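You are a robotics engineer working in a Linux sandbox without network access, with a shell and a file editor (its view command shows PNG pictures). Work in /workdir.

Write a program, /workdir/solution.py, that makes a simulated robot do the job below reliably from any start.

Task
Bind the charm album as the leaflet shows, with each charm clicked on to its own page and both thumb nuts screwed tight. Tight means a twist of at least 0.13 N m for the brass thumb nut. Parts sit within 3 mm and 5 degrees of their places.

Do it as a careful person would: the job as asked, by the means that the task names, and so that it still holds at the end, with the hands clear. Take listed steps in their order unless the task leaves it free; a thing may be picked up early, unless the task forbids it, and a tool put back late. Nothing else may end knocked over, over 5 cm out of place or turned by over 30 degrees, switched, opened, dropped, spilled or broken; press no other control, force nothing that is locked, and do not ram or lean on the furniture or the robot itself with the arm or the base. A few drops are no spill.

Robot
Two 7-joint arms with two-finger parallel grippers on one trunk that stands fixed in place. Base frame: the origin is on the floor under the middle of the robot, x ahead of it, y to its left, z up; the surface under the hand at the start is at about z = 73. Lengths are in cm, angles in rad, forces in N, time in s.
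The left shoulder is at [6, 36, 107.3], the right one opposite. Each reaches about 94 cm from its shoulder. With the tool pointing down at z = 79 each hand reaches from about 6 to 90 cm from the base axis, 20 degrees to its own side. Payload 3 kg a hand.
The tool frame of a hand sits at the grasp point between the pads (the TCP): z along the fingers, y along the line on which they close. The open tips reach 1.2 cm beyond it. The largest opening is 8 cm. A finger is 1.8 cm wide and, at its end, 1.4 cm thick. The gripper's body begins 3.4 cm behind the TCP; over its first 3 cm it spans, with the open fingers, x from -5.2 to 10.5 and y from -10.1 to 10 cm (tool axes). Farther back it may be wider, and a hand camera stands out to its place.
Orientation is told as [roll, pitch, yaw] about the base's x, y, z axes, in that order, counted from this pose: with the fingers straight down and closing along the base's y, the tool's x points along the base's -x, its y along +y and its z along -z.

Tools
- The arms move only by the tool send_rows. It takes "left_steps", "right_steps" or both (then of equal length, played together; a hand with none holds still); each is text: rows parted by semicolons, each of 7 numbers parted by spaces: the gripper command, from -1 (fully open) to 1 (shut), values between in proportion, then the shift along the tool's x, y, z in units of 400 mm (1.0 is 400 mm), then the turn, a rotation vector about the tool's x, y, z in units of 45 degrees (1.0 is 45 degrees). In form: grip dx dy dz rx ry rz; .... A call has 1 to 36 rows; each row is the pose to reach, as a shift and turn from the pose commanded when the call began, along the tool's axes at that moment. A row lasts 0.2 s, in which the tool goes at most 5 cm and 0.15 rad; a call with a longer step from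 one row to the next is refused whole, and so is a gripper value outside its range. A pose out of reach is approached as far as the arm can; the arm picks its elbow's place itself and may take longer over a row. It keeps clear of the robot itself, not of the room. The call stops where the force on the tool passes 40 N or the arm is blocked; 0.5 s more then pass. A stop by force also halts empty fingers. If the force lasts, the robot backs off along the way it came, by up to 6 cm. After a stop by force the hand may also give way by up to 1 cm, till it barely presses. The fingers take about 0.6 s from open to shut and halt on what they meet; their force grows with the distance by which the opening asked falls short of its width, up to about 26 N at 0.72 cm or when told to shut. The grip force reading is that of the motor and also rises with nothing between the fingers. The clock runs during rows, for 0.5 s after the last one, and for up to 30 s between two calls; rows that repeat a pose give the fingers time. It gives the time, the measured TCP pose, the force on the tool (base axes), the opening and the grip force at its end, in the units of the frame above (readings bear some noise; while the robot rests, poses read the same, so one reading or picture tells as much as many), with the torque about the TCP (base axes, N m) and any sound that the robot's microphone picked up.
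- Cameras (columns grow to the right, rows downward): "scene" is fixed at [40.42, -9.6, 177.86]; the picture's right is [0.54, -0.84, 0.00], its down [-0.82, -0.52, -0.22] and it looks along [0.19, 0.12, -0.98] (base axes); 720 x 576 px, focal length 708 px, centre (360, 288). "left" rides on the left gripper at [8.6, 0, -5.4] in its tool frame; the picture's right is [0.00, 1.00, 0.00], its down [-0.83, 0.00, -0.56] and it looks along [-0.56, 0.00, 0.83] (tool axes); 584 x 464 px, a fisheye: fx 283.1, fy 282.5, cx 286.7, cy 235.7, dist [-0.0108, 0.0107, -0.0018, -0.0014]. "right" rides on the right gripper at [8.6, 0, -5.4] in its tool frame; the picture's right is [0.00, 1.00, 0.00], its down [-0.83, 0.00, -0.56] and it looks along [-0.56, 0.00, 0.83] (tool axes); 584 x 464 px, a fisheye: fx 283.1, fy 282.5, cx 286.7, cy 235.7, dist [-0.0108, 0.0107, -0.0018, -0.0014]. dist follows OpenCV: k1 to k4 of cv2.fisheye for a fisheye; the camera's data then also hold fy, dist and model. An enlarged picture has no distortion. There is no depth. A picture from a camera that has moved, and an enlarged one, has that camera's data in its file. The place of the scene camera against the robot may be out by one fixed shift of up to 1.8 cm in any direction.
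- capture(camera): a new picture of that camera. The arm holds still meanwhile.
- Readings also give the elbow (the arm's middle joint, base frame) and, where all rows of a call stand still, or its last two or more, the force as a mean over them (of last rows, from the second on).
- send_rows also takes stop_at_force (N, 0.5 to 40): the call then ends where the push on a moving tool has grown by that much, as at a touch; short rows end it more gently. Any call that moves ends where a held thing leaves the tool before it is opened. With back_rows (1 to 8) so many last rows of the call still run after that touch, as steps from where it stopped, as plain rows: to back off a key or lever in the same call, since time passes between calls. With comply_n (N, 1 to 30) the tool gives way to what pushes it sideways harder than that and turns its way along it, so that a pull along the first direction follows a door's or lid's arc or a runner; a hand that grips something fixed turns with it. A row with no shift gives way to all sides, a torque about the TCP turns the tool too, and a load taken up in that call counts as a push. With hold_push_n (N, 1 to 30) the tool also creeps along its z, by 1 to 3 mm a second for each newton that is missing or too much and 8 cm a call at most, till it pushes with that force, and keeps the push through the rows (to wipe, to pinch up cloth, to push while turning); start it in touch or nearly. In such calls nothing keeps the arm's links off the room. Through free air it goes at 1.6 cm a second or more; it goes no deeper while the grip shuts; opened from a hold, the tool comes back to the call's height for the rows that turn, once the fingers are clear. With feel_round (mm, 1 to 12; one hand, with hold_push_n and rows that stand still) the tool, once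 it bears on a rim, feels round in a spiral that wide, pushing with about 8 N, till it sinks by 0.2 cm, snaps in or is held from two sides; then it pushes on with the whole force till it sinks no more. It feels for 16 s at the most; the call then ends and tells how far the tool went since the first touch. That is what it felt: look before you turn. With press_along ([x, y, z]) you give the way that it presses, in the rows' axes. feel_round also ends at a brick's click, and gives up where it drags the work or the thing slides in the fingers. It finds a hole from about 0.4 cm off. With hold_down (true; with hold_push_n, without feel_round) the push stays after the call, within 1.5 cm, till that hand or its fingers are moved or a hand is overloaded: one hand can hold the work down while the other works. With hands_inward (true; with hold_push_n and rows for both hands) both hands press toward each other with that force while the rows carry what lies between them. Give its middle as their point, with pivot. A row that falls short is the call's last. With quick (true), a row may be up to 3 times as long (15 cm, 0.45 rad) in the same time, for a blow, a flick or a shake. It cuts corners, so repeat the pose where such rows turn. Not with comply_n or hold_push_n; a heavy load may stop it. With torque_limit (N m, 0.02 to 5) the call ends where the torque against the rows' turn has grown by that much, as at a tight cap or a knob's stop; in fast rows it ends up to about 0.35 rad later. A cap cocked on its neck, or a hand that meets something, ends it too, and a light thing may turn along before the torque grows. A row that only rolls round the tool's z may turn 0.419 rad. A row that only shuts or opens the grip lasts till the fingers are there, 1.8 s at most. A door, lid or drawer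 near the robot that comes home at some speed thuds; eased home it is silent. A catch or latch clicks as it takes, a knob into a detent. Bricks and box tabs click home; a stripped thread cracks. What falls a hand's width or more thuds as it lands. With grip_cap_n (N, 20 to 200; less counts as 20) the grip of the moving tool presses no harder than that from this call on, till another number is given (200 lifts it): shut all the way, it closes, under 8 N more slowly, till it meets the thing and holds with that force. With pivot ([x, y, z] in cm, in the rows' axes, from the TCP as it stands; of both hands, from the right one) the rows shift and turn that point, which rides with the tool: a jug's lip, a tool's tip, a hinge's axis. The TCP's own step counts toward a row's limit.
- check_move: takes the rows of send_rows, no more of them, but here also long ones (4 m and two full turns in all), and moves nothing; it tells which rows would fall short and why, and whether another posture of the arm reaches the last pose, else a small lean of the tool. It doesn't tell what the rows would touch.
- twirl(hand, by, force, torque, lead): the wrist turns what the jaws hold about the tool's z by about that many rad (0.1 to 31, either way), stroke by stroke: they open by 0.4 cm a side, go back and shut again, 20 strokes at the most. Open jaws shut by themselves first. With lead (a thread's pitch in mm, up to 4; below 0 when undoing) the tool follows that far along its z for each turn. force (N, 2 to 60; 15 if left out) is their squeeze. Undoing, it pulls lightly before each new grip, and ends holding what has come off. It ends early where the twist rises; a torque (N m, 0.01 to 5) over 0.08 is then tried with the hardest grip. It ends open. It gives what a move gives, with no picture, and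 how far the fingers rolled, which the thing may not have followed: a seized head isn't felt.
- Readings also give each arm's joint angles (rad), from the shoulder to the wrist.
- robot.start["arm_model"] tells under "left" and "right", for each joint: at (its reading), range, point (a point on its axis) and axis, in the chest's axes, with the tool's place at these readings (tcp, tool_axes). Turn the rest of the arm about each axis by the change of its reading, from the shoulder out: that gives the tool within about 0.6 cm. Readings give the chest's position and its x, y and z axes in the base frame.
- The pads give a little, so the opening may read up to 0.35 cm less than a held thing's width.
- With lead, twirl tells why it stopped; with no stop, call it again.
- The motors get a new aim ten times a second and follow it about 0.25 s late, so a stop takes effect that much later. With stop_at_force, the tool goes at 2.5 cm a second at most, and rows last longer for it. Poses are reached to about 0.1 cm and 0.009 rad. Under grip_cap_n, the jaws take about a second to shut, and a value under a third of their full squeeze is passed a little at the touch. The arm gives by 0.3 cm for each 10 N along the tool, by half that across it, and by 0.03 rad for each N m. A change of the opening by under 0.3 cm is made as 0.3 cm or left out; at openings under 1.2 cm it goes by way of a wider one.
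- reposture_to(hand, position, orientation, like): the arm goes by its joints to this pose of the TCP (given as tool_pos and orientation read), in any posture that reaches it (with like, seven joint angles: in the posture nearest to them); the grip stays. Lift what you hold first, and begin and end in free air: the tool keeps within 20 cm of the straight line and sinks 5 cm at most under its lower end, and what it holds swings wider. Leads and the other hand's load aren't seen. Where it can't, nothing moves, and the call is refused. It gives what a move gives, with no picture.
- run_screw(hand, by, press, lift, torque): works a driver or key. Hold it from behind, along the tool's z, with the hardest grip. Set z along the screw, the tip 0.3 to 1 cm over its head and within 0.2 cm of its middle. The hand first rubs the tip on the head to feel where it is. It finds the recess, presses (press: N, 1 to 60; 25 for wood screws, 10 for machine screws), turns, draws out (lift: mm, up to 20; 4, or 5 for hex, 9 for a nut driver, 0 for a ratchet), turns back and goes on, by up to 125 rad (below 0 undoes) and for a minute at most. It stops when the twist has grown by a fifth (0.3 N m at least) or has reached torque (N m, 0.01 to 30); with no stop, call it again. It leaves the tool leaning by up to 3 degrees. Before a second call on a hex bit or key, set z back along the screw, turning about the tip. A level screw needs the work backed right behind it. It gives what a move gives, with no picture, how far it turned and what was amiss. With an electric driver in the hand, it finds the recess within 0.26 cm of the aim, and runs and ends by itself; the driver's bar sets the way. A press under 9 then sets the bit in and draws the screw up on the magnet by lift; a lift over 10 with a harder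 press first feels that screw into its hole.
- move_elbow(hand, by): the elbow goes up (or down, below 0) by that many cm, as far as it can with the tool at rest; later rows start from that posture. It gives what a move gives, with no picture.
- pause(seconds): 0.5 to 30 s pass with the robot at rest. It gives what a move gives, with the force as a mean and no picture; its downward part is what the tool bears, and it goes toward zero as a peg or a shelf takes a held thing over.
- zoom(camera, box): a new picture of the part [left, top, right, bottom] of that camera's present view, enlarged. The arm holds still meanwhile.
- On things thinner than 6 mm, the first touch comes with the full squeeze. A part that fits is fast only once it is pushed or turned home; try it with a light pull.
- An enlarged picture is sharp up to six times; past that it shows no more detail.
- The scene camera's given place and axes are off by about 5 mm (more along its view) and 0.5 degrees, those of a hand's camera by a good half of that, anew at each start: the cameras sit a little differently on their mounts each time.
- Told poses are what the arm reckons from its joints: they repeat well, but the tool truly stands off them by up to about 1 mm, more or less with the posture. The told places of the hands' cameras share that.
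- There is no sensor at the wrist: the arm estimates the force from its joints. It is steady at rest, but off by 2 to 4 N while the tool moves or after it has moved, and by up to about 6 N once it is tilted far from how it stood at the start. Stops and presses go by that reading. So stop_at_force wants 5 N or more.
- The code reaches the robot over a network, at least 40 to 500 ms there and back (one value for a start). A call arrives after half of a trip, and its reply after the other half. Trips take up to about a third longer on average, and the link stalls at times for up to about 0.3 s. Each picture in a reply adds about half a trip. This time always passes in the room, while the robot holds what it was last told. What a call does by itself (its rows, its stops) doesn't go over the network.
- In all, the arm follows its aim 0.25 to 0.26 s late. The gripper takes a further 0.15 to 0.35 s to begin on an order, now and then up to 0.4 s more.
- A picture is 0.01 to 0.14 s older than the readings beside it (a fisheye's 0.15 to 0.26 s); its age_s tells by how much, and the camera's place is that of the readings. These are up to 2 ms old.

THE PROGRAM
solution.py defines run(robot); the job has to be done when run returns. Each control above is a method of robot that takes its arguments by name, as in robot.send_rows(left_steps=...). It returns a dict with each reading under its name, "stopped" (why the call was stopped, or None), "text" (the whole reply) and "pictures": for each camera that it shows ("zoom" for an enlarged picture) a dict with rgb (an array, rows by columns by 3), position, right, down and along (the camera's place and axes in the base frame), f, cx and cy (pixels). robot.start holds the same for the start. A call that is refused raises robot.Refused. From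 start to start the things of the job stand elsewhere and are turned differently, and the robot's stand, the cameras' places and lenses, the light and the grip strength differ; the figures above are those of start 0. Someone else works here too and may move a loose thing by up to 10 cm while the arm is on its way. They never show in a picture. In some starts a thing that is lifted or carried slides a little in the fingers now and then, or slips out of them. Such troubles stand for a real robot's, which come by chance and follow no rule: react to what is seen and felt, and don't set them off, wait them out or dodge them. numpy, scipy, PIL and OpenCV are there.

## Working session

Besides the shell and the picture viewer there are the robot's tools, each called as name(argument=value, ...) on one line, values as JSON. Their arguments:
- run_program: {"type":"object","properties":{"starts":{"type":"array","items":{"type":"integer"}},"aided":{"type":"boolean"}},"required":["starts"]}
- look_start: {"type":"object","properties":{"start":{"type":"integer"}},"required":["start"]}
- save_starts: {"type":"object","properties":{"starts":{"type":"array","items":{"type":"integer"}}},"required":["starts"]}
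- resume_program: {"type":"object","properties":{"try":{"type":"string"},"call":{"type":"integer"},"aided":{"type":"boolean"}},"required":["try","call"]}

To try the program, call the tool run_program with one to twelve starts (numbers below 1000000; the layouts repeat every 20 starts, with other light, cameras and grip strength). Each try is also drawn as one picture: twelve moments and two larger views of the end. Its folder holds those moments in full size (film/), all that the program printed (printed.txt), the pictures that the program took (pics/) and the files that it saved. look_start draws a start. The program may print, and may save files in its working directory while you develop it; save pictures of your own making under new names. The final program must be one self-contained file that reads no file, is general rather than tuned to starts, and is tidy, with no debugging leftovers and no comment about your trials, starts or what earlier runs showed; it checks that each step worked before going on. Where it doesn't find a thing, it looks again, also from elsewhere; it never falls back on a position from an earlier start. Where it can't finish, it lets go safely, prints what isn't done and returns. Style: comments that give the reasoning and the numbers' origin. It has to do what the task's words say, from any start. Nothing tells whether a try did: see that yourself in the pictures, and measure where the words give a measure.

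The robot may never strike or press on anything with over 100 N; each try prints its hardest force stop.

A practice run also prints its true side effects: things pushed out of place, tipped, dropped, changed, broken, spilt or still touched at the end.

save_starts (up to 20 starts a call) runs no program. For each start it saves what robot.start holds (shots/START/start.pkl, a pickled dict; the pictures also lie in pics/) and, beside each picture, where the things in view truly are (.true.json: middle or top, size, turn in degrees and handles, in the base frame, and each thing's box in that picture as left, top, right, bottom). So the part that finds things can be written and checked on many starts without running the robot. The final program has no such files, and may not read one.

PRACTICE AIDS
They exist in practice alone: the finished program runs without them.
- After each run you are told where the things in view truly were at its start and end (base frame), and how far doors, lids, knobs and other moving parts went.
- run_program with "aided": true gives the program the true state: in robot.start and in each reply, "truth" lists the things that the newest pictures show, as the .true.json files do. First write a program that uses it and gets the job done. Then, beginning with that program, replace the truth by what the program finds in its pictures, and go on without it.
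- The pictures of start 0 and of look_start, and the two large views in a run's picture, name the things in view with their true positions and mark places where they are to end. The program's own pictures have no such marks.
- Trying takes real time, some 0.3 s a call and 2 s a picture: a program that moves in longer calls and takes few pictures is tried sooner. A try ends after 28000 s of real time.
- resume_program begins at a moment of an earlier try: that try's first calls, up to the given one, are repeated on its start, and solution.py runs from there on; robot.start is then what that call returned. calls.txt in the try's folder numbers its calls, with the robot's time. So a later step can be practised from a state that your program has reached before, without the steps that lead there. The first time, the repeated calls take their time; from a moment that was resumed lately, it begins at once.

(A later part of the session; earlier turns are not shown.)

run_program(starts=[10,5,4,15])

```text
start 10: the program crashed; ended at 300 s after 150 calls; force stops 0; side effects: alb strip is still touched; picture: runs/015_start10/film.png
truly, at the start (base frame, cm): spine strip middle [70.5, 33.1, 74.5], turned -70.0 degrees; blue tag page middle [74.0, -18.0, 75.5], turned -90.0 degrees; spine strip middle [59.4, 8.3, 74.5], turned 15.0 degrees; yellow tag page middle [64.5, 22.0, 75.5], turned -90.0 degrees; spine strip middle [51.3, 27.3, 74.5], turned -91.0 degrees; green tag page middle [55.0, -18.0, 75.5], turned -90.0 degrees; spine strip middle [76.9, -4.0, 74.5], turned -16.0 degrees; pink tag page middle [74.0, 22.0, 75.5], turned -90.0 degrees; spine strip middle [49.9, 5.4, 74.5], turned 180.0 degrees; black album cover middle [64.5, -18.0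, 75.5], turned -90.0 degrees; gold ring charm middle [76.2, 9.4, 74.5], turned -112.0 degrees; purple flower charm middle [70.7, -26.4, 74.5], turned -170.0 degrees; white hexagon charm middle [76.7, 34.5, 74.5], turned -60.0 degrees; teal sun charm middle [76.9, 41.5, 74.5], turned -1.0 degrees; red cog charm middle [59.0, -35.4, 74.5], turned -97.0 degrees; brass thumb nut middle [49.4, -5.3, 74.6], turned -158.0 degrees
truly, at the end (base frame, cm): spine strip middle [70.5, 33.1, 74.5], turned -70.0 degrees; blue tag page middle [66.0, 2.1, 76.0], turned -90.0 degrees; spine strip middle [66.0, 7.3, 75.1], turned 91.0 degrees; yellow tag page middle [66.0, 2.1, 77.0], turned -90.0 degrees; spine strip middle [66.0, 7.4, 76.2], turned -90.0 degrees; green tag page middle [55.0, -18.0, 75.5], turned -90.0 degrees; spine strip middle [76.9, -4.0, 74.5], turned -16.0 degrees; pink tag page middle [74.0, 22.0, 75.5], turned -90.0 degrees; spine strip middle [61.9, -1.3, 84.2], turned 90.0 degrees; black album cover middle [64.5, -18.0, 75.5], turned -90.0 degrees; gold ring charm middle [66.0, -0.3, 76.2], turned -116.0 degrees; purple flower charm middle [66.0, -0.3, 77.3], turned -150.0 degrees; white hexagon charm middle [76.7, 34.5, 74.5], turned -60.0 degrees; teal sun charm middle [76.9, 41.5, 74.5], turned -1.0 degrees; red cog charm middle [59.0, -35.4, 74.5], turned -97.0 degrees; brass thumb nut middle [49.4, -5.3, 74.6], turned -158.0 degrees
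 -0.2   0.  ]
 169      leaf 1
 174 d019 sight spine strip 1.0 [0.14 0.06 0.05]
 174      grasp spine strip left 3.91 5.8 0.7 [-91.04 -35.17] 0.02 [0.  0.  0.9] [0. 0. 0.]
 181 d020 held spine strip 1.0 [0.02 0.01 0.87] [ 0.02 -0.01  0.03 -0.3  -0.17 -0.01] 5.73
 187 d021 seat 0.93 [-0.06  0.03  0.06 -0.02  0.11 -0.39]
 190 d022 held spine strip 0.99 [0.02 0.01 0.86] [ 0.01  0.    0.    0.07  0.04 -0.13] 5.73
 195      peck [0. 0.] [ 0.03 -0.07] 4.27 5.25 0.95 True [-1.   0.2  1.6]
 199      peck [0.08 0.  ] [-0.06  0.03] 0.95 4.27 0.95 False [-0.9  0.9  2.2]
 199 d023 held spine strip 0.85 [0.02 0.02 0.86] [-0.   -0.   -0.    0.07  0.06 -0.12] 5.73
 204 d024 seated spine strip 0.72 [-0.02  0.01 -0.01 -0.09 -0.59  0.02]
 208 d025 sight yellow page 0.95 [0.21 0.08 0.02]
 208      grasp yellow page left 2.25 5.8 0.7 [-90.11 -36.74] 0.16 [-5.3   0.    0.55] [0. 0. 0.]
 215 d026 held yellow page 0.98 [-5.39 -0.06  0.53] [ 0.09 -0.06  0.02  0.5   0.49 -0.81] 5.71
 221 d027 seat 0.91 [ 0.01  0.01  0.06 -0.06  0.08 -0.03]
 224 d028 held yellow page 0.98 [-5.39 -0.06  0.53] [-0.    0.   -0.   -0.01  0.    0.02] 5.71
 230      peck [0. 0.] [-0.04 -0.  ] 0.83 4.45 0.79 False [0.5 0.8 2.4]
 230 d029 held yellow page 0.81 [-5.4  -0.06  0.54] [ 0.01  0.   -0.    0.01 -0.03 -0.  ] 5.71
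 236 d030 seated yellow page 0.9 [ 0.   -0.03 -0.01 -0.1   0.43 -0.05]
 246 d031 sight purple flower 0.81 [ 0.07 -0.14  0.03]
 246      grasp purple flower right 2.4 2.54 0.7 [54.72  1.33] 0.03 [-0.   -0.    0.95] [0. 0. 0.]
 253 d032 held purple flower 0.83 [-0.06 -0.01  0.95] [ 0.05 -0.02 -0.    0.04 -0.65  1.61] 2.31
 260 d033 seat 0.86 [ 0.04 -0.07 -0.02 -0.01  0.11  0.19]
 263 d034 held purple flower 0.8 [-0.07 -0.    0.96] [ 0.01 -0.   -0.01  0.14 -0.04  0.38] 2.31
 268      peck [0. 0.] [0.04 0.05] 0.12 0.65 -0.4 True [-2.5  0.   0.5]
 268 d035 held purple flower 0.86 [-0.06 -0.01  0.96] [-0.    0.    0.   -0.25 -0.36 -0.  ] 2.31
 272      push 19 stopped in row 9 (right hand): the force on the tool changed by as much as was asked; the commanded pose now lies on the row's line, as far along as the tool got ['snap'] [0.14 0.07 0.  ] [-0.3  0.4  2.7]
 275 d036 seated purple flower 0.96 [-0.04  0.17  0.15 -0.03  0.39  0.06]
 275      leaf 2
 286 d037 sight spine strip 1.0 [0.12 0.04 0.03]
 286      grasp spine strip left 2.87 5.8 0.7 [-0.31 79.6 ] 0.02 [0.  0.  0.9] [0. 0. 0.]
 293 d038 held spine strip 1.0 [-0.03  0.01  0.93] [ 0.03  0.01 -0.03 -0.19  0.37 -0.26] 5.75
dev time limit

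start 5: the program crashed; ended at 302 s after 197 calls; force stops 0; side effects: none; picture: runs/015_start5/film.png
truly, at the start (base frame, cm): spine strip middle [77.5, 28.2, 74.5], turned 129.0 degrees; blue tag page middle [74.0, -23.0, 75.5], turned -90.0 degrees; spine strip middle [58.0, 36.7, 74.5], turned 135.0 degrees; yellow tag page middle [64.5, 17.0, 75.5], turned -90.0 degrees; spine strip middle [76.2, 6.5, 74.5], turned 159.0 degrees; green tag page middle [55.0, -23.0, 75.5], turned -90.0 degrees; spine strip middle [46.5, -4.0, 73.4], turned -180.0 degrees; pink tag page middle [74.0, 17.0, 75.5], turned -90.0 degrees; spine strip middle [50.6, 31.9, 74.5], turned 53.0 degrees; black album cover middle [64.5, -23.0, 75.5], turned -90.0 degrees; gold ring charm middle [56.5, 7.4, 74.5], turned -10.0 degrees; purple flower charm middle [69.4, -16.1, 74.5], turned -169.0 degrees; white hexagon charm middle [73.5, -1.0, 74.5], turned -51.0 degrees; teal sun charm middle [72.1, 35.0, 74.5], turned -95.0 degrees; red cog charm middle [49.2, -12.4, 74.5], turned -76.0 degrees; brass thumb nut middle [54.2, -0.5, 74.6], turned -78.0 degrees
truly, at the end (base frame, cm): spine strip middle [66.1, 2.3, 77.3], turned 90.0 degrees; blue tag page middle [66.2, -3.0, 76.0], turned -88.0 degrees; spine strip middle [66.1, 2.3, 76.2], turned 92.0 degrees; yellow tag page middle [66.2, -3.0, 77.0], turned -88.0 degrees; spine strip middle [76.2, 6.5, 74.5], turned 159.0 degrees; green tag page middle [66.1, -3.0, 78.1], turned -90.0 degrees; spine strip middle [66.0, 2.3, 75.1], turned -90.0 degrees; pink tag page middle [74.0, 17.0, 75.5], turned -90.0 degrees; spine strip middle [50.6, 31.9, 74.5], turned 53.0 degrees; black album cover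 middle [64.5, -23.0, 75.5], turned -90.0 degrees; gold ring charm middle [66.3, -5.4, 76.2], turned -13.0 degrees; purple flower charm middle [66.3, -5.4, 77.2], turned -149.0 degrees; white hexagon charm middle [66.1, -5.4, 78.3], turned -30.0 degrees; teal sun charm middle [72.1, 35.0, 74.5], turned -95.0 degrees; red cog charm middle [49.2, -12.4, 74.5], turned -76.0 degrees; brass thumb nut middle [54.2, -0.5, 74.6], turned -78.0 degrees
19 stopped in row 9 (right hand): the force on the tool changed by as much as was asked; the commanded pose now lies on the row's line, as far along as the tool got ['snap'] [ 0.13  0.   -0.01] [-0.6 -0.4  0.3]
 214 d037 seated purple flower 0.96 [0.03 0.09 0.18 0.24 0.17 0.28]
 214      leaf 2
 223 d038 sight spine strip 1.0 [-0.08  0.08  0.01]
 223      grasp spine strip left 2.73 5.8 0.7 [-50.49   0.69] 0.06 [-0.   0.   0.9] [0. 0. 0.]
 229 d039 held spine strip 1.0 [-0.06  0.01  0.88] [-0.06 -0.01  0.02 -0.05  0.56 -0.19] 5.74
 233 d040 seat 0.89 [-0.03  0.03 -0.04  0.01 -0.08 -0.01]
 236 d041 held spine strip 0.97 [-0.06  0.01  0.87] [ 0.    0.    0.01 -0.08 -0.01  0.11] 5.74
 239      peck [0. 0.] [ 0.02 -0.02] 3.25 4.15 0.05 True [-1.3  0.1  0.6]
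 243      peck [0.08 0.  ] [-0.04 -0.01] 0.0 3.25 0.05 False [0.8 1.2 2.3]
 243 d042 held spine strip 0.76 [-0.05  0.    0.87] [ 0.01  0.    0.01  0.14  0.08 -0.16] 5.74
 247 d043 seated spine strip 0.82 [-0.01  0.02  0.01  0.07 -0.5  -0.08]
 249 d044 sight green page 0.96 [-0.07  0.09  0.02]
 249      grasp green page left 1.79 5.8 0.7 [-90.05   2.5 ] 0.21 [-5.3   0.    0.55] [0. 0. 0.]
 255 d045 held green page 0.94 [-5.33  0.02  0.54] [ 0.03  0.02  0.01 -0.05  0.1   0.12] 5.74
 259 d046 seat 0.83 [ 0.   -0.02 -0.02  0.01 -0.05 -0.08]
 261 d047 held green page 0.95 [-5.34  0.02  0.55] [ 0.01 -0.   -0.01 -0.01 -0.01 -0.  ] 5.74
 266      peck [0. 0.] [ 0.02 -0.08] 0.6 3.35 0.57 False [2.2 1.  1.7]
 266 d048 held green page 0.71 [-5.33  0.02  0.55] [-0.01  0.    0.   -0.01  0.03  0.01] 5.74
 270 d049 seated green page 0.92 [ 0.08  0.04 -0.06 -0.07 -0.12 -0.1 ]
 280 d050 sight white hexagon 0.97 [ 0.03 -0.05 -0.01]
 281 d051 sight white hexagon 0.96 [ 0.01  0.   -0.01]
 281      grasp white hexagon right 3.5 2.34 0.7 [  9.18 -63.23] 0.0 [0.   0.   0.95] [0. 0. 0.]
 287 d052 held white hexagon 0.98 [-0.1  -0.01  1.06] [ 0.1  -0.01 -0.11  0.69 -0.86  0.02] 2.12
 291 d053 seat 0.74 [-0.02 -0.03 -0.08  0.27  0.12  0.13]
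 293 d054 held white hexagon 0.98 [-0.08 -0.01  1.04] [-0.02  0.    0.02  0.05  0.09 -0.03] 2.12
 296      peck [0. 0.] [0.07 0.04] 0.05 0.65 -0.4 True [0.  0.4 2.6]
 296 d055 held white hexagon 0.96 [-0.07 -0.01  1.04] [-0.01  0.    0.    0.05  0.    0.07] 2.12
 299      push 19 stopped in row 9 (right hand): the force on the tool changed by as much as was asked; the commanded pose now lies on the row's line, as far along as the tool got ['snap'] [ 0.14  0.04 -0.07] [0.4 0.4 2.6]
dev time limit

start 4: the program crashed; ended at 300 s after 207 calls; force stops 0; side effects: alb green is still touched; picture: runs/015_start4/film.png
truly, at the start (base frame, cm): spine strip middle [48.6, -17.6, 74.5], turned -78.0 degrees; blue tag page middle [74.0, -33.0, 75.5], turned -90.0 degrees; spine strip middle [75.0, 17.8, 74.5], turned 9.0 degrees; yellow tag page middle [64.5, 7.0, 75.5], turned -90.0 degrees; spine strip middle [57.4, 3.9, 74.5], turned 15.0 degrees; green tag page middle [55.0, -33.0, 75.5], turned -90.0 degrees; spine strip middle [49.0, 18.5, 74.5], turned -30.0 degrees; pink tag page middle [74.0, 7.0, 75.5], turned -90.0 degrees; spine strip middle [58.4, -16.0, 74.5], turned 90.0 degrees; black album cover middle [64.5, -33.0, 75.5], turned -90.0 degrees; gold ring charm middle [73.0, -4.9, 74.5], turned 87.0 degrees; purple flower charm middle [69.8, -48.7, 74.5], turned 21.0 degrees; white hexagon charm middle [71.8, 24.0, 74.5], turned 9.0 degrees; teal sun charm middle [66.6, 22.7, 74.5], turned 138.0 degrees; red cog charm middle [59.7, -53.4, 74.2], turned 65.0 degrees; brass thumb nut middle [47.2, -33.4, 73.9], turned -91.0 degrees
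truly, at the end (base frame, cm): spine strip middle [65.9, -7.6, 76.2], turned -90.0 degrees; blue tag page middle [65.9, -12.9, 76.0], turned -90.0 degrees; spine strip middle [75.0, 17.8, 74.5], turned 9.0 degrees; yellow tag page middle [65.9, -12.9, 77.0], turned -91.0 degrees; spine strip middle [57.4, 3.9, 74.5], turned 15.0 degrees; green tag page middle [65.8, -12.9, 80.6], turned -90.0 degrees; spine strip middle [65.9, -7.6, 77.3], turned -91.0 degrees; pink tag page middle [74.0, 7.0, 75.5], turned -90.0 degrees; spine strip middle [66.0, -7.6, 75.1], turned 91.0 degrees; black album cover middle [64.5, -33.0, 75.5], turned -90.0 degrees; gold ring charm middle [65.9, -15.3, 76.2], turned 95.0 degrees; purple flower charm middle [65.8, -15.3, 77.2], turned 88.0 degrees; white hexagon charm middle [71.8, 24.0, 74.5], turned 9.0 degrees; teal sun charm middle [66.6, 22.7, 74.5], turned 138.0 degrees; red cog charm middle [59.7, -53.4, 74.2], turned 65.0 degrees; brass thumb nut middle [47.2, -33.4, 73.9], turned -91.0 degrees
d purple flower 0.8 [ 0.01 -0.01  1.02] [ 0.02  0.01 -0.02 -0.06 -0.09 -0.16] 2.28
 218      peck [0. 0.] [0.03 0.03] 0.07 0.65 -0.4 True [ 1.9 -0.3 -0.3]
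 218 d039 held purple flower 0.83 [ 0.01 -0.01  1.02] [ 0.    0.   -0.    0.13 -0.14  0.04] 2.28
 221      push 19 stopped in row 9 (right hand): the force on the tool changed by as much as was asked; the commanded pose now lies on the row's line, as far along as the tool got ['snap'] [ 0.13  0.   -0.12] [0.  0.  1.5]
 224 d040 seated purple flower 0.96 [-0.07  0.1   0.11 -0.11  0.03 -0.7 ]
 224      leaf 2
 232 d041 sight spine strip 1.0 [-0.04  0.09 -0.01]
 232      grasp spine strip left 2.73 5.8 0.7 [-30.    37.08] 0.04 [-0.   0.   0.9] [0. 0. 0.]
 237 d042 held spine strip 1.0 [0.01 0.01 0.92] [ 0.01 -0.01 -0.02  0.29  0.05 -0.41] 5.74
 242 d043 seat 0.75 [-0.01  0.05 -0.02 -0.02  0.02 -0.04]
 244 d044 held spine strip 0.98 [-0.    0.01  0.92] [-0.01  0.   -0.01  0.03  0.02 -0.05] 5.74
 247      peck [0. 0.] [0.06 0.02] 3.11 4.15 0.08 True [ 0.3 -3.  -0.4]
 249      peck [0.08 0.  ] [-0.09 -0.1 ] 3.21 3.11 0.08 True [-0.1 -1.1  0.3]
 252      peck [-0.08  0.  ] [-0.02  0.05] 0.08 3.11 0.08 False [ 0.1 -2.5  1.9]
 252 d045 held spine strip 0.81 [0.   0.01 0.92] [ 0.   -0.    0.   -0.25 -0.02  0.35] 5.74
 256 d046 seated spine strip 0.91 [-0.   -0.12  0.03  0.01 -0.36  0.12]
 264 d047 sight green page 1.0 [-0.2  -0.04 -0.04]
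 264      grasp green page right 1.8 5.8 0.7 [90.16 35.48] 0.09 [ 5.3  -0.    0.55] [0. 0. 0.]
 269 d048 held green page 1.0 [ 5.43 -0.01  0.6 ] [ 0.13  0.01 -0.05 -0.4   0.35 -0.04] 5.74
 274 d049 seat 0.82 [-0.11 -0.12 -0.08 -0.12  0.18  0.84]
 276 d050 held green page 0.99 [ 5.43 -0.01  0.6 ] [-0.    0.   -0.    0.07  0.01 -0.  ] 5.74
 279      peck [0. 0.] [ 0.03 -0.04] 2.43 3.35 0.64 True [-0.1  0.5 -0.8]
 281      peck [0.08 0.  ] [ 0.08 -0.01] 2.41 2.43 0.64 True [-1.  -0.4 -0.1]
 282      peck [-0.08  0.  ] [0.04 0.02] 2.48 2.43 0.64 True [ 2.  -1.7 -0.1]
 284      peck [0.04 0.07] [-0.    0.01] 2.46 2.43 0.64 True [ 1.2 -1.1 -0.8]
 286      peck [-0.04 -0.07] [0.02 0.03] 2.44 2.43 0.64 True [ 1.2  0.3 -1. ]
 288      peck [-0.04  0.07] [ 0.03 -0.05] 2.44 2.43 0.64 True [ 3.1 -0.5  0. ]
 290      peck [ 0.04 -0.07] [-0.03  0.04] 2.43 2.43 0.64 True [ 1.2 -0.2  0.1]
Trying again: the green page doesn't go on.
 295 d051 seat 0.84 [ 0.08  0.01 -0.09 -0.04  0.04 -0.34]
 297 d052 held green page 0.99 [ 5.43 -0.01  0.56] [-0.    0.    0.04 -0.08 -0.41  0.02] 5.74
dev time limit

start 15: the program crashed; ended at 302 s after 201 calls; force stops 0; side effects: alb green is still touched; picture: runs/015_start15/film.png
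truly, at the start (base frame, cm): spine strip middle [47.1, -8.2, 74.5], turned 72.0 degrees; blue tag page middle [64.0, -38.0, 75.5], turned -90.0 degrees; spine strip middle [37.4, 1.4, 74.2], turned 82.0 degrees; yellow tag page middle [54.5, 2.0, 75.5], turned -90.0 degrees; spine strip middle [37.7, -22.1, 74.2], turned 44.0 degrees; green tag page middle [45.0, -38.0, 75.5], turned -90.0 degrees; spine strip middle [66.4, -26.0, 74.5], turned -114.0 degrees; pink tag page middle [64.0, 2.0, 75.5], turned -90.0 degrees; spine strip middle [41.8, -14.5, 74.5], turned 24.0 degrees; black album cover middle [54.5, -38.0, 75.5], turned -90.0 degrees; gold ring charm middle [59.3, -0.3, 74.5], turned 53.0 degrees; purple flower charm middle [38.8, -35.5, 74.5], turned 128.0 degrees; white hexagon charm middle [56.4, 20.4, 74.5], turned 121.0 degrees; teal sun charm middle [62.4, 23.0, 74.0], turned -20.0 degrees; red cog charm middle [60.0, -50.9, 74.5], turned 24.0 degrees; brass thumb nut middle [46.6, -3.4, 74.6], turned 65.0 degrees
truly, at the end (base frame, cm): spine strip middle [56.1, -12.6, 75.1], turned 90.0 degrees; blue tag page middle [56.1, -18.0, 76.0], turned -90.0 degrees; spine strip middle [56.1, -12.7, 77.3], turned 90.0 degrees; yellow tag page middle [56.2, -17.9, 77.0], turned -88.0 degrees; spine strip middle [37.7, -22.1, 74.2], turned 44.0 degrees; green tag page middle [56.1, -17.9, 80.6], turned -91.0 degrees; spine strip middle [56.1, -12.6, 76.2], turned -90.0 degrees; pink tag page middle [64.0, 2.0, 75.5], turned -90.0 degrees; spine strip middle [41.8, -14.5, 74.5], turned 24.0 degrees; black album cover middle [54.5, -38.0, 75.5], turned -90.0 degrees; gold ring charm middle [56.1, -20.4, 76.2], turned 100.0 degrees; purple flower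 charm middle [56.3, -20.3, 77.2], turned 151.0 degrees; white hexagon charm middle [56.4, 20.4, 74.5], turned 121.0 degrees; teal sun charm middle [62.4, 23.0, 74.0], turned -20.0 degrees; red cog charm middle [60.0, -50.9, 74.5], turned 24.0 degrees; brass thumb nut middle [46.6, -3.4, 74.6], turned 65.0 degrees
sked; the commanded pose now lies on the row's line, as far along as the tool got ['snap'] [ 0.12 -0.02 -0.03] [-1.  -0.9  3.9]
 221 d038 seated purple flower 0.94 [ 0.1   0.04  0.13  0.17  0.5  -0.3 ]
 221      leaf 2
 226 d039 inspected spine strip 0.53 0.82 15.78
 234 d040 sight spine strip 1.0 [-0.1  -0.12  0.18]
 234      grasp spine strip right 6.89 1.99 0.7 [171.78  76.08] 2.26 [0.68 0.   0.32] [0. 0. 0.]
 239 d041 held spine strip 1.0 [0.79 0.   0.25] [0.   0.13 0.04 0.49 2.42 0.22] 1.76
 243 d042 seat 0.58 [-0.03  0.14  0.06  0.05 -0.02  0.01]
 245 d043 held spine strip 1.0 [ 0.8  -0.    0.24] [-0.    0.01 -0.    0.03  0.03 -0.06] 1.76
 249      peck [0. 0.] [ 0.01 -0.04] 0.92 4.15 0.93 False [ 0.6 -1.2  2.3]
 249 d044 held spine strip 0.72 [ 0.8  -0.    0.24] [-0.    0.    0.   -0.01 -0.02 -0.07] 1.72
 253 d045 seated spine strip 0.9 [ 0.05  0.01 -0.06  0.2   0.14  0.03]
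 257 d046 sight green page 1.0 [-0.1  -0.03  0.  ]
 257      grasp green page right 1.73 5.8 0.7 [90.01 40.21] 0.01 [5.3  0.   0.55] [0. 0. 0.]
 262 d047 held green page 0.96 [5.22 0.04 0.55] [-0.08 -0.04  0.    0.16  0.35 -0.32] 5.69
 266 d048 seat 0.88 [-0.03  0.01 -0.04  0.08  0.02 -0.33]
 268 d049 held green page 0.97 [5.22 0.04 0.55] [-0.    0.   -0.    0.    0.03 -0.01] 5.69
 271      peck [0. 0.] [-0.02  0.04] 2.46 3.35 0.65 True [-1.4  0.8  1.8]
 273      peck [0.08 0.  ] [-0.08  0.03] 2.47 2.46 0.65 True [-1.1 -1.8  1. ]
 275      peck [-0.08  0.  ] [0.08 0.02] 2.47 2.46 0.65 True [ 0.7 -1.6  1.8]
 276      peck [0.04 0.07] [-0.05 -0.07] 2.47 2.46 0.65 True [-0.1  0.   1.6]
 278      peck [-0.04 -0.07] [0.04 0.03] 2.47 2.46 0.65 True [ 1.8 -0.1  2.1]
 280      peck [-0.04  0.07] [-0.03 -0.01] 2.44 2.46 0.65 True [-0.4 -0.3  1.8]
 281      peck [ 0.04 -0.07] [-0.05  0.02] 2.46 2.46 0.65 True [-0.1 -0.6  2.8]
Trying again: the green page doesn't go on.
 286 d050 seat 0.88 [ 0.    0.02 -0.11 -0.02 -0.02 -0.02]
 288 d051 held green page 0.98 [5.22 0.04 0.55] [ 0.01  0.    0.   -0.03  0.03  0.02] 5.69
 291      peck [0. 0.] [-0.03 -0.01] 2.54 3.35 0.72 True [-0.9 -1.4  1.9]
 293      peck [0.08 0.  ] [-0.08  0.  ] 2.55 2.54 0.72 True [-2.7 -1.8  3.2]
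 294      peck [-0.08  0.  ] [ 0.05 -0.01] 2.53 2.54 0.72 True [ 0.1 -1.4  1.7]
 296      peck [0.04 0.07] [-0.02 -0.05] 2.57 2.54 0.72 True [-1.8 -1.8  2.5]
 298      peck [-0.04 -0.07] [0.01 0.08] 2.53 2.54 0.72 True [ 2.  -0.3  1.9]
 300      peck [-0.04  0.07] [ 0.01 -0.04] 2.53 2.54 0.72 True [-0.4  1.   3.5]
dev time limit
```

```bash
cd /workdir; for s in 4 15; do echo == $s; cut -c1-200 runs/015_start$s/printed.txt | sed 's/stopped in row.*got//' ; done
```

```text
== 4
  16      calibrated left 0.99 0.96 [64.47  7.04 75.16] [-0.08 -0.14 -0.23  0.   -0.    0.  ]
  31      calibrated right 1.0 0.91 [ 55.02 -32.89  75.27] [-0.07  0.37 -0.12 -0.    0.01  0.  ]
  31      board [ 66.06 -12.82  74.76] -89.6 True
  31      found thumb nut 1.11 [ 20.21 -18.88  -0.85] 85.23 False
  31      found gold ring 0.96 [-7.82  6.91 -0.2 ] 0.0 True
  31      found thumb nut 0.9 [-3.81  8.48 -0.05] 0.0 True
  31      found purple flower 1.29 [35.66  3.77 -0.2 ] 0.0 True
  31      found white hexagon 1.17 [-36.72   5.99  -0.2 ] 0.0 True
  31      found teal sun 1.21 [-35.49   0.79  -0.2 ] 0.0 True
  31      found red cog 0.93 [40.21 -6.64  0.28] 49.63 False
  31      found spine strip 1.28 [-16.78  -8.59  -0.2 ] 0.0 True
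  31      found spine strip 1.23 [-30.51   9.14  -0.2 ] 0.0 True
  31      found spine strip 1.07 [ 3.   -7.62 -0.2 ] 0.0 True
  31      found spine strip 1.02 [  4.58 -17.55  -0.2 ] 0.0 True
  31      found spine strip 1.0 [-31.44 -16.84  -0.2 ] 0.0 True
  31      leaf 0
  43 d001 sight spine strip 1.0 [-0.1  -0.13 -0.02]
  43      grasp spine strip right 8.34 5.8 0.2 [90.22 24.32] 0.06 [0.  0.  0.9] [0. 0. 0.]
  48 d002 held spine strip 1.0 [-0.03 -0.01  0.89] [ 0.03 -0.01  0.01  0.38 -0.26 -0.17] 5.74
  52 d003 seat 0.63 [ 0.13 -0.03  0.02 -0.01  0.06 -0.16]
  54 d004 held spine strip 1.0 [-0.03 -0.01  0.9 ] [ 0.   -0.   -0.    0.01  0.01  0.03] 5.74
  57      peck [0. 0.] [0.09 0.07] 6.24 6.35 2.02 True [-0.6  0.6 -1.1]
  61      peck [0.13 0.  ] [-0.02 -0.06] 2.01 6.35 2.02 False [-0.5  0.1 -1.6]
  61 d005 held spine strip 0.87 [-0.04 -0.02  0.9 ] [ 0.   -0.   -0.   -0.02  0.01 -0.03] 5.74
  65 d006 seated spine strip 0.85 [ 0.07  0.08 -0.11 -0.21  0.47  0.34]
  69 d007 sight blue page 0.95 [-0.21 -0.24 -0.07]
  69      grasp blue page right 3.68 5.8 0.7 [90.11 38.16] 0.06 [5.3  0.   0.55] [0. 0. 0.]
  74 d008 held blue page 0.94 [ 5.28 -0.05  0.48] [-0.02  0.05  0.07 -0.86  0.05  0.44] 5.7
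  78 d009 seat 0.9 [-0.04 -0.01 -0.02 -0.06  0.1  -0.11]
  80 d010 held blue page 0.98 [ 5.28 -0.05  0.48] [-0.   -0.   -0.   -0.09  0.03 -0.03] 5.7
  85      peck [0. 0.] [0.06 0.02] 1.94 5.55 1.91 False [0.7 0.4 0.1]
  85 d011 held blue page 0.87 [ 5.28 -0.04  0.48] [ 0.   -0.    0.    0.06  0.04 -0.02] 5.7
  88 d012 seated blue page 0.88 [-0.02 -0.    0.01 -0.28  0.37 -0.02]
  91 d013 sight gold ring 0.82 [ 0.01 -0.03 -0.02]
  92 d014 sight gold ring 1.0 [ 0.03  0.07 -0.  ]
  92      grasp gold ring right 2.4 2.46 0.7 [ 52.28 -17.63] 0.02 [ 0.   -0.    0.95] [0. 0. 0.]
  97 d015 held gold ring 1.0 [-0.09 -0.01  1.06] [ 0.05  0.07 -0.11  0.37  0.16  0.47] 2.04
 101 d016 seat 0.8 [ 0.    0.02  0.03 -0.69  0.49 -0.11]
 103 d017 held gold ring 1.0 [-0.13 -0.01  1.09] [ 0.02  0.04 -0.03  0.23 -0.12  0.02] 2.04
 106      peck [0. 0.] [-0.    0.04] 0.03 0.65 -0.4 True [0.8 0.6 0.5]
 106 d018 held gold ring 1.0 [-0.13 -0.01  1.09] [ 0.    0.   -0.    0.08 -0.08  0.  ] 2.04
 109      push 19  ['snap'] [ 0.1   0.0
 112 d019 seated gold ring 1.0 [-0.03 -0.03 -0.    0.36  0.36  0.  ]
 112      leaf 1
 115 d020 sight spine strip 1.0 [ 0.1  -0.16  0.01]
 115      grasp spine strip right 3.91 5.8 0.7 [101.47  33.21] 0.06 [0.  0.  0.9] [0. 0. 0.]
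 120 d021 held spine strip 1.0 [-0.01 -0.01  0.93] [ 0.01 -0.01 -0.03  0.24 -0.5   0.66] 5.74
 124 d022 seat 0.62 [-0.14 -0.03 -0.11 -0.06  0.14  0.02]
 126 d023 held spine strip 1.0 [-0.01 -0.01  0.93] [ 0.    0.   -0.   -0.08 -0.01 -0.11] 5.74
 129      peck [0. 0.] [ 0.06 -0.06] 4.38 5.25 0.88 True [-0.2  0.1  0.1]
 130      peck [0.08 0.  ] [-0.06 -0.  ] 4.37 4.38 0.88 True [ 0.6 -0.8  0.5]
 132      peck [-0.08  0.  ] [ 0.06 -0.02] 4.37 4.38 0.88 True [-0.6 -0.6 -0.5]
 134      peck [0.04 0.07] [-0.05 -0.02] 4.41 4.38 0.88 True [ 0.  -0.1  0.3]
 136      peck [-0.04 -0.07] [0.01 0.02] 4.38 4.38 0.88 True [ 1.2 -1.   0. ]
 137      peck [-0.04  0.07] [ 0.03 -0.01] 4.38 4.38 0.88 True [ 0.6  0.1 -0.7]
 139      peck [ 0.04 -0.07] [0.   0.07] 4.38 4.38 0.88 True [-0.6 -0.9  0. ]
Trying again: the spine strip doesn't go on.
 143 d024 seat 0.86 [ 0.12 -0.02 -0.05 -0.18  0.16  0.01]
 145 d025 held spine strip 1.0 [-0.01 -0.01  0.93] [-0.   -0.   -0.    0.01  0.   -0.02] 5.74
 148      peck [0. 0.] [0.1  0.02] 4.33 5.25 0.88 True [ 0.3 -0.5  0.3]
 152      peck [0.08 0.  ] [-0.08 -0.  ] 0.9 4.33 0.88 False [ 0.1  0.4 -1.1]
 152 d026 held spine strip 0.86 [-0.05 -0.01  0.97] [ 0.05 -0.01 -0.04 -0.2  -0.23 -0.26] 5.74
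 156 d027 seated spine strip 0.87 [-0.06 -0.05 -0.04 -0.09  0.47 -0.04]
 165 d028 sight yellow page 0.96 [ 0.11 -0.1  -0.01]
 165      grasp yellow page left 2.26 5.8 0.7 [-89.98 -22.98] 0.04 [-5.3   0.    0.55] [0. 0. 0.]
 170 d029 held yellow page 0.98 [-5.34  0.03  0.51] [ 0.04  0.03  0.04 -0.65  0.22  0.29] 5.71
 174 d030 seat 0.72 [ 0.08  0.01  0.02 -0.02  0.   -0.34]
 176 d031 held yellow page 0.98 [-5.34  0.03  0.51] [-0.   -0.    0.   -0.07  0.   -0.01] 5.71
 180      peck [0. 0.] [ 0.02 -0.01] 3.46 4.45 0.79 True [-0.5  0.8  1.2]
 181      peck [0.08 0.  ] [ 0.01 -0.05] 3.38 3.46 0.79 True [-0.3 -2.6 -0.2]
 184      peck [-0.08  0.  ] [0.06 0.04] 3.38 3.46 0.79 True [-0.1 -1.9  0.2]
 187      peck [0.04 0.07] [-0.07  0.02] 0.84 3.46 0.79 False [ 0.9 -0.9  1.2]
 187 d032 held yellow page 0.77 [-5.34  0.03  0.5 ] [ 0.   -0.    0.01  0.07 -0.   -0.03] 5.71
 191 d033 seated yellow page 0.91 [-0.01  0.   -0.08 -0.1   0.07 -0.33]
 200 d034 sight purple flower 0.88 [-0.29 -0.28  0.03]
 201 d035 sight purple flower 0.89 [-0.04  0.02  0.02]
 201      grasp purple flower right 2.4 2.6 0.7 [50.87 17.17] 0.03 [ 0.   -0.    0.95] [0. 0. 0.]
 206 d036 held purple flower 0.88 [ 0.03 -0.01  1.  ] [-0.02 -0.03 -0.05  0.5  -1.02 -4.26] 2.28
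 211 d037 seat 0.86 [-0.08 -0.02  0.06 -0.91  0.62  0.25]
 214 d038 held purple flower 0.8 [ 0.01 -0.01  1.02] [ 0.02  0.01 -0.02 -0.06 -0.09 -0.16] 2.28
 218      peck [0. 0.] [0.03 0.03] 0.07 0.65 -0.4 True [ 1.9 -0.3 -0.3]
 218 d039 held purple flower 0.83 [ 0.01 -0.01  1.02] [ 0.    0.   -0.    0.13 -0.14  0.04] 2.28
 221      push 19  ['snap'] [ 0.13  0. 
 224 d040 seated purple flower 0.96 [-0.07  0.1   0.11 -0.11  0.03 -0.7 ]
 224      leaf 2
 232 d041 sight spine strip 1.0 [-0.04  0.09 -0.01]
 232      grasp spine strip left 2.73 5.8 0.7 [-30.    37.08] 0.04 [-0.   0.   0.9] [0. 0. 0.]
 237 d042 held spine strip 1.0 [0.01 0.01 0.92] [ 0.01 -0.01 -0.02  0.29  0.05 -0.41] 5.74
 242 d043 seat 0.75 [-0.01  0.05 -0.02 -0.02  0.02 -0.04]
 244 d044 held spine strip 0.98 [-0.    0.01  0.92] [-0.01  0.   -0.01  0.03  0.02 -0.05] 5.74
 247      peck [0. 0.] [0.06 0.02] 3.11 4.15 0.08 True [ 0.3 -3.  -0.4]
 249      peck [0.08 0.  ] [-0.09 -0.1 ] 3.21 3.11 0.08 True [-0.1 -1.1  0.3]
 252      peck [-0.08  0.  ] [-0.02  0.05] 0.08 3.11 0.08 False [ 0.1 -2.5  1.9]
 252 d045 held spine strip 0.81 [0.   0.01 0.92] [ 0.   -0.    0.   -0.25 -0.02  0.35] 5.74
 256 d046 seated spine strip 0.91 [-0.   -0.12  0.03  0.01 -0.36  0.12]
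 264 d047 sight green page 1.0 [-0.2  -0.04 -0.04]
 264      grasp green page right 1.8 5.8 0.7 [90.16 35.48] 0.09 [ 5.3  -0.    0.55] [0. 0. 0.]
 269 d048 held green page 1.0 [ 5.43 -0.01  0.6 ] [ 0.13  0.01 -0.05 -0.4   0.35 -0.04] 5.74
 274 d049 seat 0.82 [-0.11 -0.12 -0.08 -0.12  0.18  0.84]
 276 d050 held green page 0.99 [ 5.43 -0.01  0.6 ] [-0.    0.   -0.    0.07  0.01 -0.  ] 5.74
 279      peck [0. 0.] [ 0.03 -0.04] 2.43 3.35 0.64 True [-0.1  0.5 -0.8]
 281      peck [0.08 0.  ] [ 0.08 -0.01] 2.41 2.43 0.64 True [-1.  -0.4 -0.1]
 282      peck [-0.08  0.  ] [0.04 0.02] 2.48 2.43 0.64 True [ 2.  -1.7 -0.1]
 284      peck [0.04 0.07] [-0.    0.01] 2.46 2.43 0.64 True [ 1.2 -1.1 -0.8]
 286      peck [-0.04 -0.07] [0.02 0.03] 2.44 2.43 0.64 True [ 1.2  0.3 -1. ]
 288      peck [-0.04  0.07] [ 0.03 -0.05] 2.44 2.43 0.64 True [ 3.1 -0.5  0. ]
 290      peck [ 0.04 -0.07] [-0.03  0.04] 2.43 2.43 0.64 True [ 1.2 -0.2  0.1]
Trying again: the green page doesn't go on.
 295 d051 seat 0.84 [ 0.08  0.01 -0.09 -0.04  0.04 -0.34]
 297 d052 held green page 0.99 [ 5.43 -0.01  0.56] [-0.    0.    0.04 -0.08 -0.41  0.02] 5.74
dev time limit
== 15
  16      calibrated left 0.97 0.97 [54.46  1.97 75.15] [ 0.06 -0.06 -0.96 -0.01 -0.01 -0.  ]
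  31      calibrated right 1.0 0.95 [ 45.03 -37.99  75.22] [ 0.02 -0.15 -0.09 -0.    0.   -0.  ]
  31      board [ 56.1  -17.98  74.73] -89.96 True
  31      found thumb nut 1.23 [-14.48  -9.54  -0.05] 0.0 True
  31      found gold ring 1.18 [-17.6    3.17  -0.2 ] 0.0 True
  31      found thumb nut 1.08 [-1.59  8.31 -0.05] 0.0 True
  31      found purple flower 1.27 [ 17.48 -17.31  -0.2 ] 0.0 True
  31      found white hexagon 1.02 [-38.42   0.32  -0.61] 1.35 False
  31      found teal sun 1.03 [-41.03   6.42  -1.19] 30.39 False
  31      found red cog 1.25 [32.93  3.89 -0.2 ] 0.0 True
  31      found spine strip 1.28 [ 8.03 10.2  -0.2 ] 0.0 True
  31      found spine strip 1.13 [-19.25 -18.78  -0.76] 14.62 False
  31      found spine strip 1.08 [  4.12 -18.36   0.21] 18.78 False
  31      found spine strip 1.07 [-9.64 -9.04  0.27] 1.34 False
  31      found spine strip 1.05 [ -3.31 -14.3    0.52] 4.3 False
  31      leaf 0
  51 d001 inspected spine strip 0.79 0.93 13.22
Trying again: no hand can get at the spine strip.
  59 d002 inspected spine strip 0.84 0.82 0.0
  68 d003 sight spine strip 1.0 [0.03 0.07 0.02]
  68      grasp spine strip left 5.99 5.8 0.7 [-107.65  -15.79] 10.04 [-0.    0.    1.05] [0. 0. 0.]
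  73 d004 held spine strip 1.0 [-0.05  0.    1.08] [-0.05 -0.   -0.02  0.36  0.2  -0.06] 5.73
  77 d005 seat 0.61 [-0.05 -0.09  0.04 -0.07  0.08  0.04]
  79 d006 held spine strip 0.99 [-0.05  0.    1.08] [ 0.    0.    0.    0.01 -0.02 -0.04] 5.73
  84      peck [0. 0.] [ 0.02 -0.01] 1.86 6.35 1.85 False [-0.1 -0.3 -1.3]
  84 d007 held spine strip 0.85 [-0.05 -0.    1.08] [-0.    0.   -0.    0.07 -0.01 -0.11] 5.73
  88 d008 seated spine strip 0.8 [ 0.   -0.03 -0.04 -0.06  0.44 -0.05]
  96 d009 sight blue page 0.95 [-0.11 -0.01  0.02]
  96      grasp blue page right 3.69 5.8 0.7 [89.78 41.52] 0.05 [5.3  0.   0.55] [0. 0. 0.]
 101 d010 held blue page 0.93 [ 5.27 -0.02  0.59] [-0.03  0.02 -0.04 -0.05  0.18  0.29] 5.73
 106 d011 seat 0.95 [ 0.12  0.08  0.02  0.08 -0.02 -0.3 ]
 108 d012 held blue page 0.96 [ 5.27 -0.02  0.59] [ 0.   -0.   -0.   -0.03  0.01 -0.03] 5.73
 113      peck [0. 0.] [-0.02 -0.04] 1.73 5.55 1.78 False [ 1.6 -0.2  2. ]
 113 d013 held blue page 0.93 [ 5.27 -0.02  0.59] [ 0.   -0.    0.   -0.06  0.01  0.  ] 5.73
 117 d014 seated blue page 0.88 [ 0.08 -0.   -0.01 -0.03  0.11 -0.23]
 121 d015 sight gold ring 0.92 [ 0.02  0.1  -0.  ]
 121      grasp gold ring right 2.53 2.4 0.7 [ -0.89 -79.74] 0.01 [0.   0.   0.95] [0. 0. 0.]
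 126 d016 held gold ring 1.0 [-0.09  0.    0.95] [ 0.09  0.   -0.    0.12 -0.17 -0.  ] 2.15
 130 d017 seat 0.58 [-0.06 -0.05 -0.03 -0.05  0.49  0.23]
 132 d018 held gold ring 1.0 [-0.11  0.01  0.97] [ 0.02  0.   -0.02  0.05 -0.12  0.  ] 2.15
 135      peck [0. 0.] [0.04 0.03] 0.13 0.65 -0.4 True [-1.1 -0.6  2.2]
 135 d019 held gold ring 1.0 [-0.11  0.    0.97] [-0.   -0.    0.   -0.01 -0.04  0.  ] 2.15
 138      push 19  ['snap'] [ 0.15  0.1
 141 d020 seated gold ring 1.0 [ 0.01  0.02  0.07  0.17  0.07 -0.  ]
 141      leaf 1
 145 d021 sight spine strip 1.0 [0.09 0.05 0.03]
 145      grasp spine strip right 7.12 1.8 0.7 [-23.98 -78.43] 0.0 [ 0.  -0.   0.9] [0. 0. 0.]
 150 d022 held spine strip 1.0 [0.09 0.   0.87] [ 0.    0.09  0.03 -0.15 -0.07 -0.22] 1.72
 153 d023 seat 0.74 [-0.08 -0.01 -0.07  0.03 -0.    0.  ]
 155 d024 held spine strip 1.0 [0.09 0.   0.87] [0.   0.   0.   0.03 0.04 0.02] 1.72
 160      peck [0. 0.] [ 0.02 -0.01] 0.93 5.25 0.94 False [ 0.4 -1.6  1.4]
 160 d025 held spine strip 0.7 [0.1  0.   0.86] [ 0.    0.    0.    0.12 -0.01  0.03] 1.72
 164 d026 seated spine strip 0.82 [-0.03  0.    0.09  0.11  0.01 -0.51]
 172 d027 sight yellow page 0.95 [-0.1   0.07 -0.02]
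 172      grasp yellow page left 2.25 5.8 0.7 [-89.82 -14.28] 0.08 [-5.3  -0.    0.55] [0. 0. 0.]
 177 d028 held yellow page 0.98 [-5.31  0.01  0.49] [ 0.01  0.01  0.06 -0.11 -0.21  0.02] 5.73
 181 d029 seat 0.75 [ 0.03 -0.08  0.01 -0.02 -0.01 -0.07]
 183 d030 held yellow page 0.98 [-5.32  0.01  0.49] [ 0.01  0.   -0.    0.01 -0.03  0.01] 5.73
 188      peck [0. 0.] [-0.01 -0.01] 0.72 4.45 0.74 False [-0.2  1.1 -0.7]
 188 d031 held yellow page 0.67 [-5.33  0.01  0.49] [ 0.01 -0.   -0.    0.03 -0.04  0.  ] 5.73
 192 d032 seated yellow page 0.92 [-0.01 -0.05 -0.02  0.    0.11 -0.05]
 200 d033 sight purple flower 0.78 [-0.03 -0.05  0.04]
 200      grasp purple flower right 2.4 2.6 0.7 [38.11 -7.73] 0.03 [-0.   -0.    0.95] [0. 0. 0.]
 205 d034 held purple flower 0.9 [0.07 0.   0.95] [-0.06 -0.04 -0.   -0.24 -1.82 -0.3 ] 2.38
 210 d035 seat 0.79 [-0.02  0.07 -0.01  0.34 -0.15 -0.29]
 212 d036 held purple flower 0.86 [0.05 0.   0.97] [ 0.02  0.01 -0.02  0.16  0.02  0.25] 2.38
 215      peck [0. 0.] [ 0.06 -0.05] 0.1 0.65 -0.4 True [-1.5  0.2  2.5]
 215 d037 held purple flower 0.87 [0.05 0.   0.97] [ 0.    0.   -0.    0.19  0.06  0.23] 2.38
 218      push 19  ['snap'] [ 0.12 -0.0
 221 d038 seated purple flower 0.94 [ 0.1   0.04  0.13  0.17  0.5  -0.3 ]
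 221      leaf 2
 226 d039 inspected spine strip 0.53 0.82 15.78
 234 d040 sight spine strip 1.0 [-0.1  -0.12  0.18]
 234      grasp spine strip right 6.89 1.99 0.7 [171.78  76.08] 2.26 [0.68 0.   0.32] [0. 0. 0.]
 239 d041 held spine strip 1.0 [0.79 0.   0.25] [0.   0.13 0.04 0.49 2.42 0.22] 1.76
 243 d042 seat 0.58 [-0.03  0.14  0.06  0.05 -0.02  0.01]
 245 d043 held spine strip 1.0 [ 0.8  -0.    0.24] [-0.    0.01 -0.    0.03  0.03 -0.06] 1.76
 249      peck [0. 0.] [ 0.01 -0.04] 0.92 4.15 0.93 False [ 0.6 -1.2  2.3]
 249 d044 held spine strip 0.72 [ 0.8  -0.    0.24] [-0.    0.    0.   -0.01 -0.02 -0.07] 1.72
 253 d045 seated spine strip 0.9 [ 0.05  0.01 -0.06  0.2   0.14  0.03]
 257 d046 sight green page 1.0 [-0.1  -0.03  0.  ]
 257      grasp green page right 1.73 5.8 0.7 [90.01 40.21] 0.01 [5.3  0.   0.55] [0. 0. 0.]
 262 d047 held green page 0.96 [5.22 0.04 0.55] [-0.08 -0.04  0.    0.16  0.35 -0.32] 5.69
 266 d048 seat 0.88 [-0.03  0.01 -0.04  0.08  0.02 -0.33]
 268 d049 held green page 0.97 [5.22 0.04 0.55] [-0.    0.   -0.    0.    0.03 -0.01] 5.69
 271      peck [0. 0.] [-0.02  0.04] 2.46 3.35 0.65 True [-1.4  0.8  1.8]
 273      peck [0.08 0.  ] [-0.08  0.03] 2.47 2.46 0.65 True [-1.1 -1.8  1. ]
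 275      peck [-0.08  0.  ] [0.08 0.02] 2.47 2.46 0.65 True [ 0.7 -1.6  1.8]
 276      peck [0.04 0.07] [-0.05 -0.07] 2.47 2.46 0.65 True [-0.1  0.   1.6]
 278      peck [-0.04 -0.07] [0.04 0.03] 2.47 2.46 0.65 True [ 1.8 -0.1  2.1]
 280      peck [-0.04  0.07] [-0.03 -0.01] 2.44 2.46 0.65 True [-0.4 -0.3  1.8]
 281      peck [ 0.04 -0.07] [-0.05  0.02] 2.46 2.46 0.65 True [-0.1 -0.6  2.8]
Trying again: the green page doesn't go on.
 286 d050 seat 0.88 [ 0.    0.02 -0.11 -0.02 -0.02 -0.02]
 288 d051 held green page 0.98 [5.22 0.04 0.55] [ 0.01  0.    0.   -0.03  0.03  0.02] 5.69
 291      peck [0. 0.] [-0.03 -0.01] 2.54 3.35 0.72 True [-0.9 -1.4  1.9]
 293      peck [0.08 0.  ] [-0.08  0.  ] 2.55 2.54 0.72 True [-2.7 -1.8  3.2]
 294      peck [-0.08  0.  ] [ 0.05 -0.01] 2.53 2.54 0.72 True [ 0.1 -1.4  1.7]
 296      peck [0.04 0.07] [-0.02 -0.05] 2.57 2.54 0.72 True [-1.8 -1.8  2.5]
 298      peck [-0.04 -0.07] [0.01 0.08] 2.53 2.54 0.72 True [ 2.  -0.3  1.9]
 300      peck [-0.04  0.07] [ 0.01 -0.04] 2.53 2.54 0.72 True [-0.4  1.   3.5]
dev time limit
```

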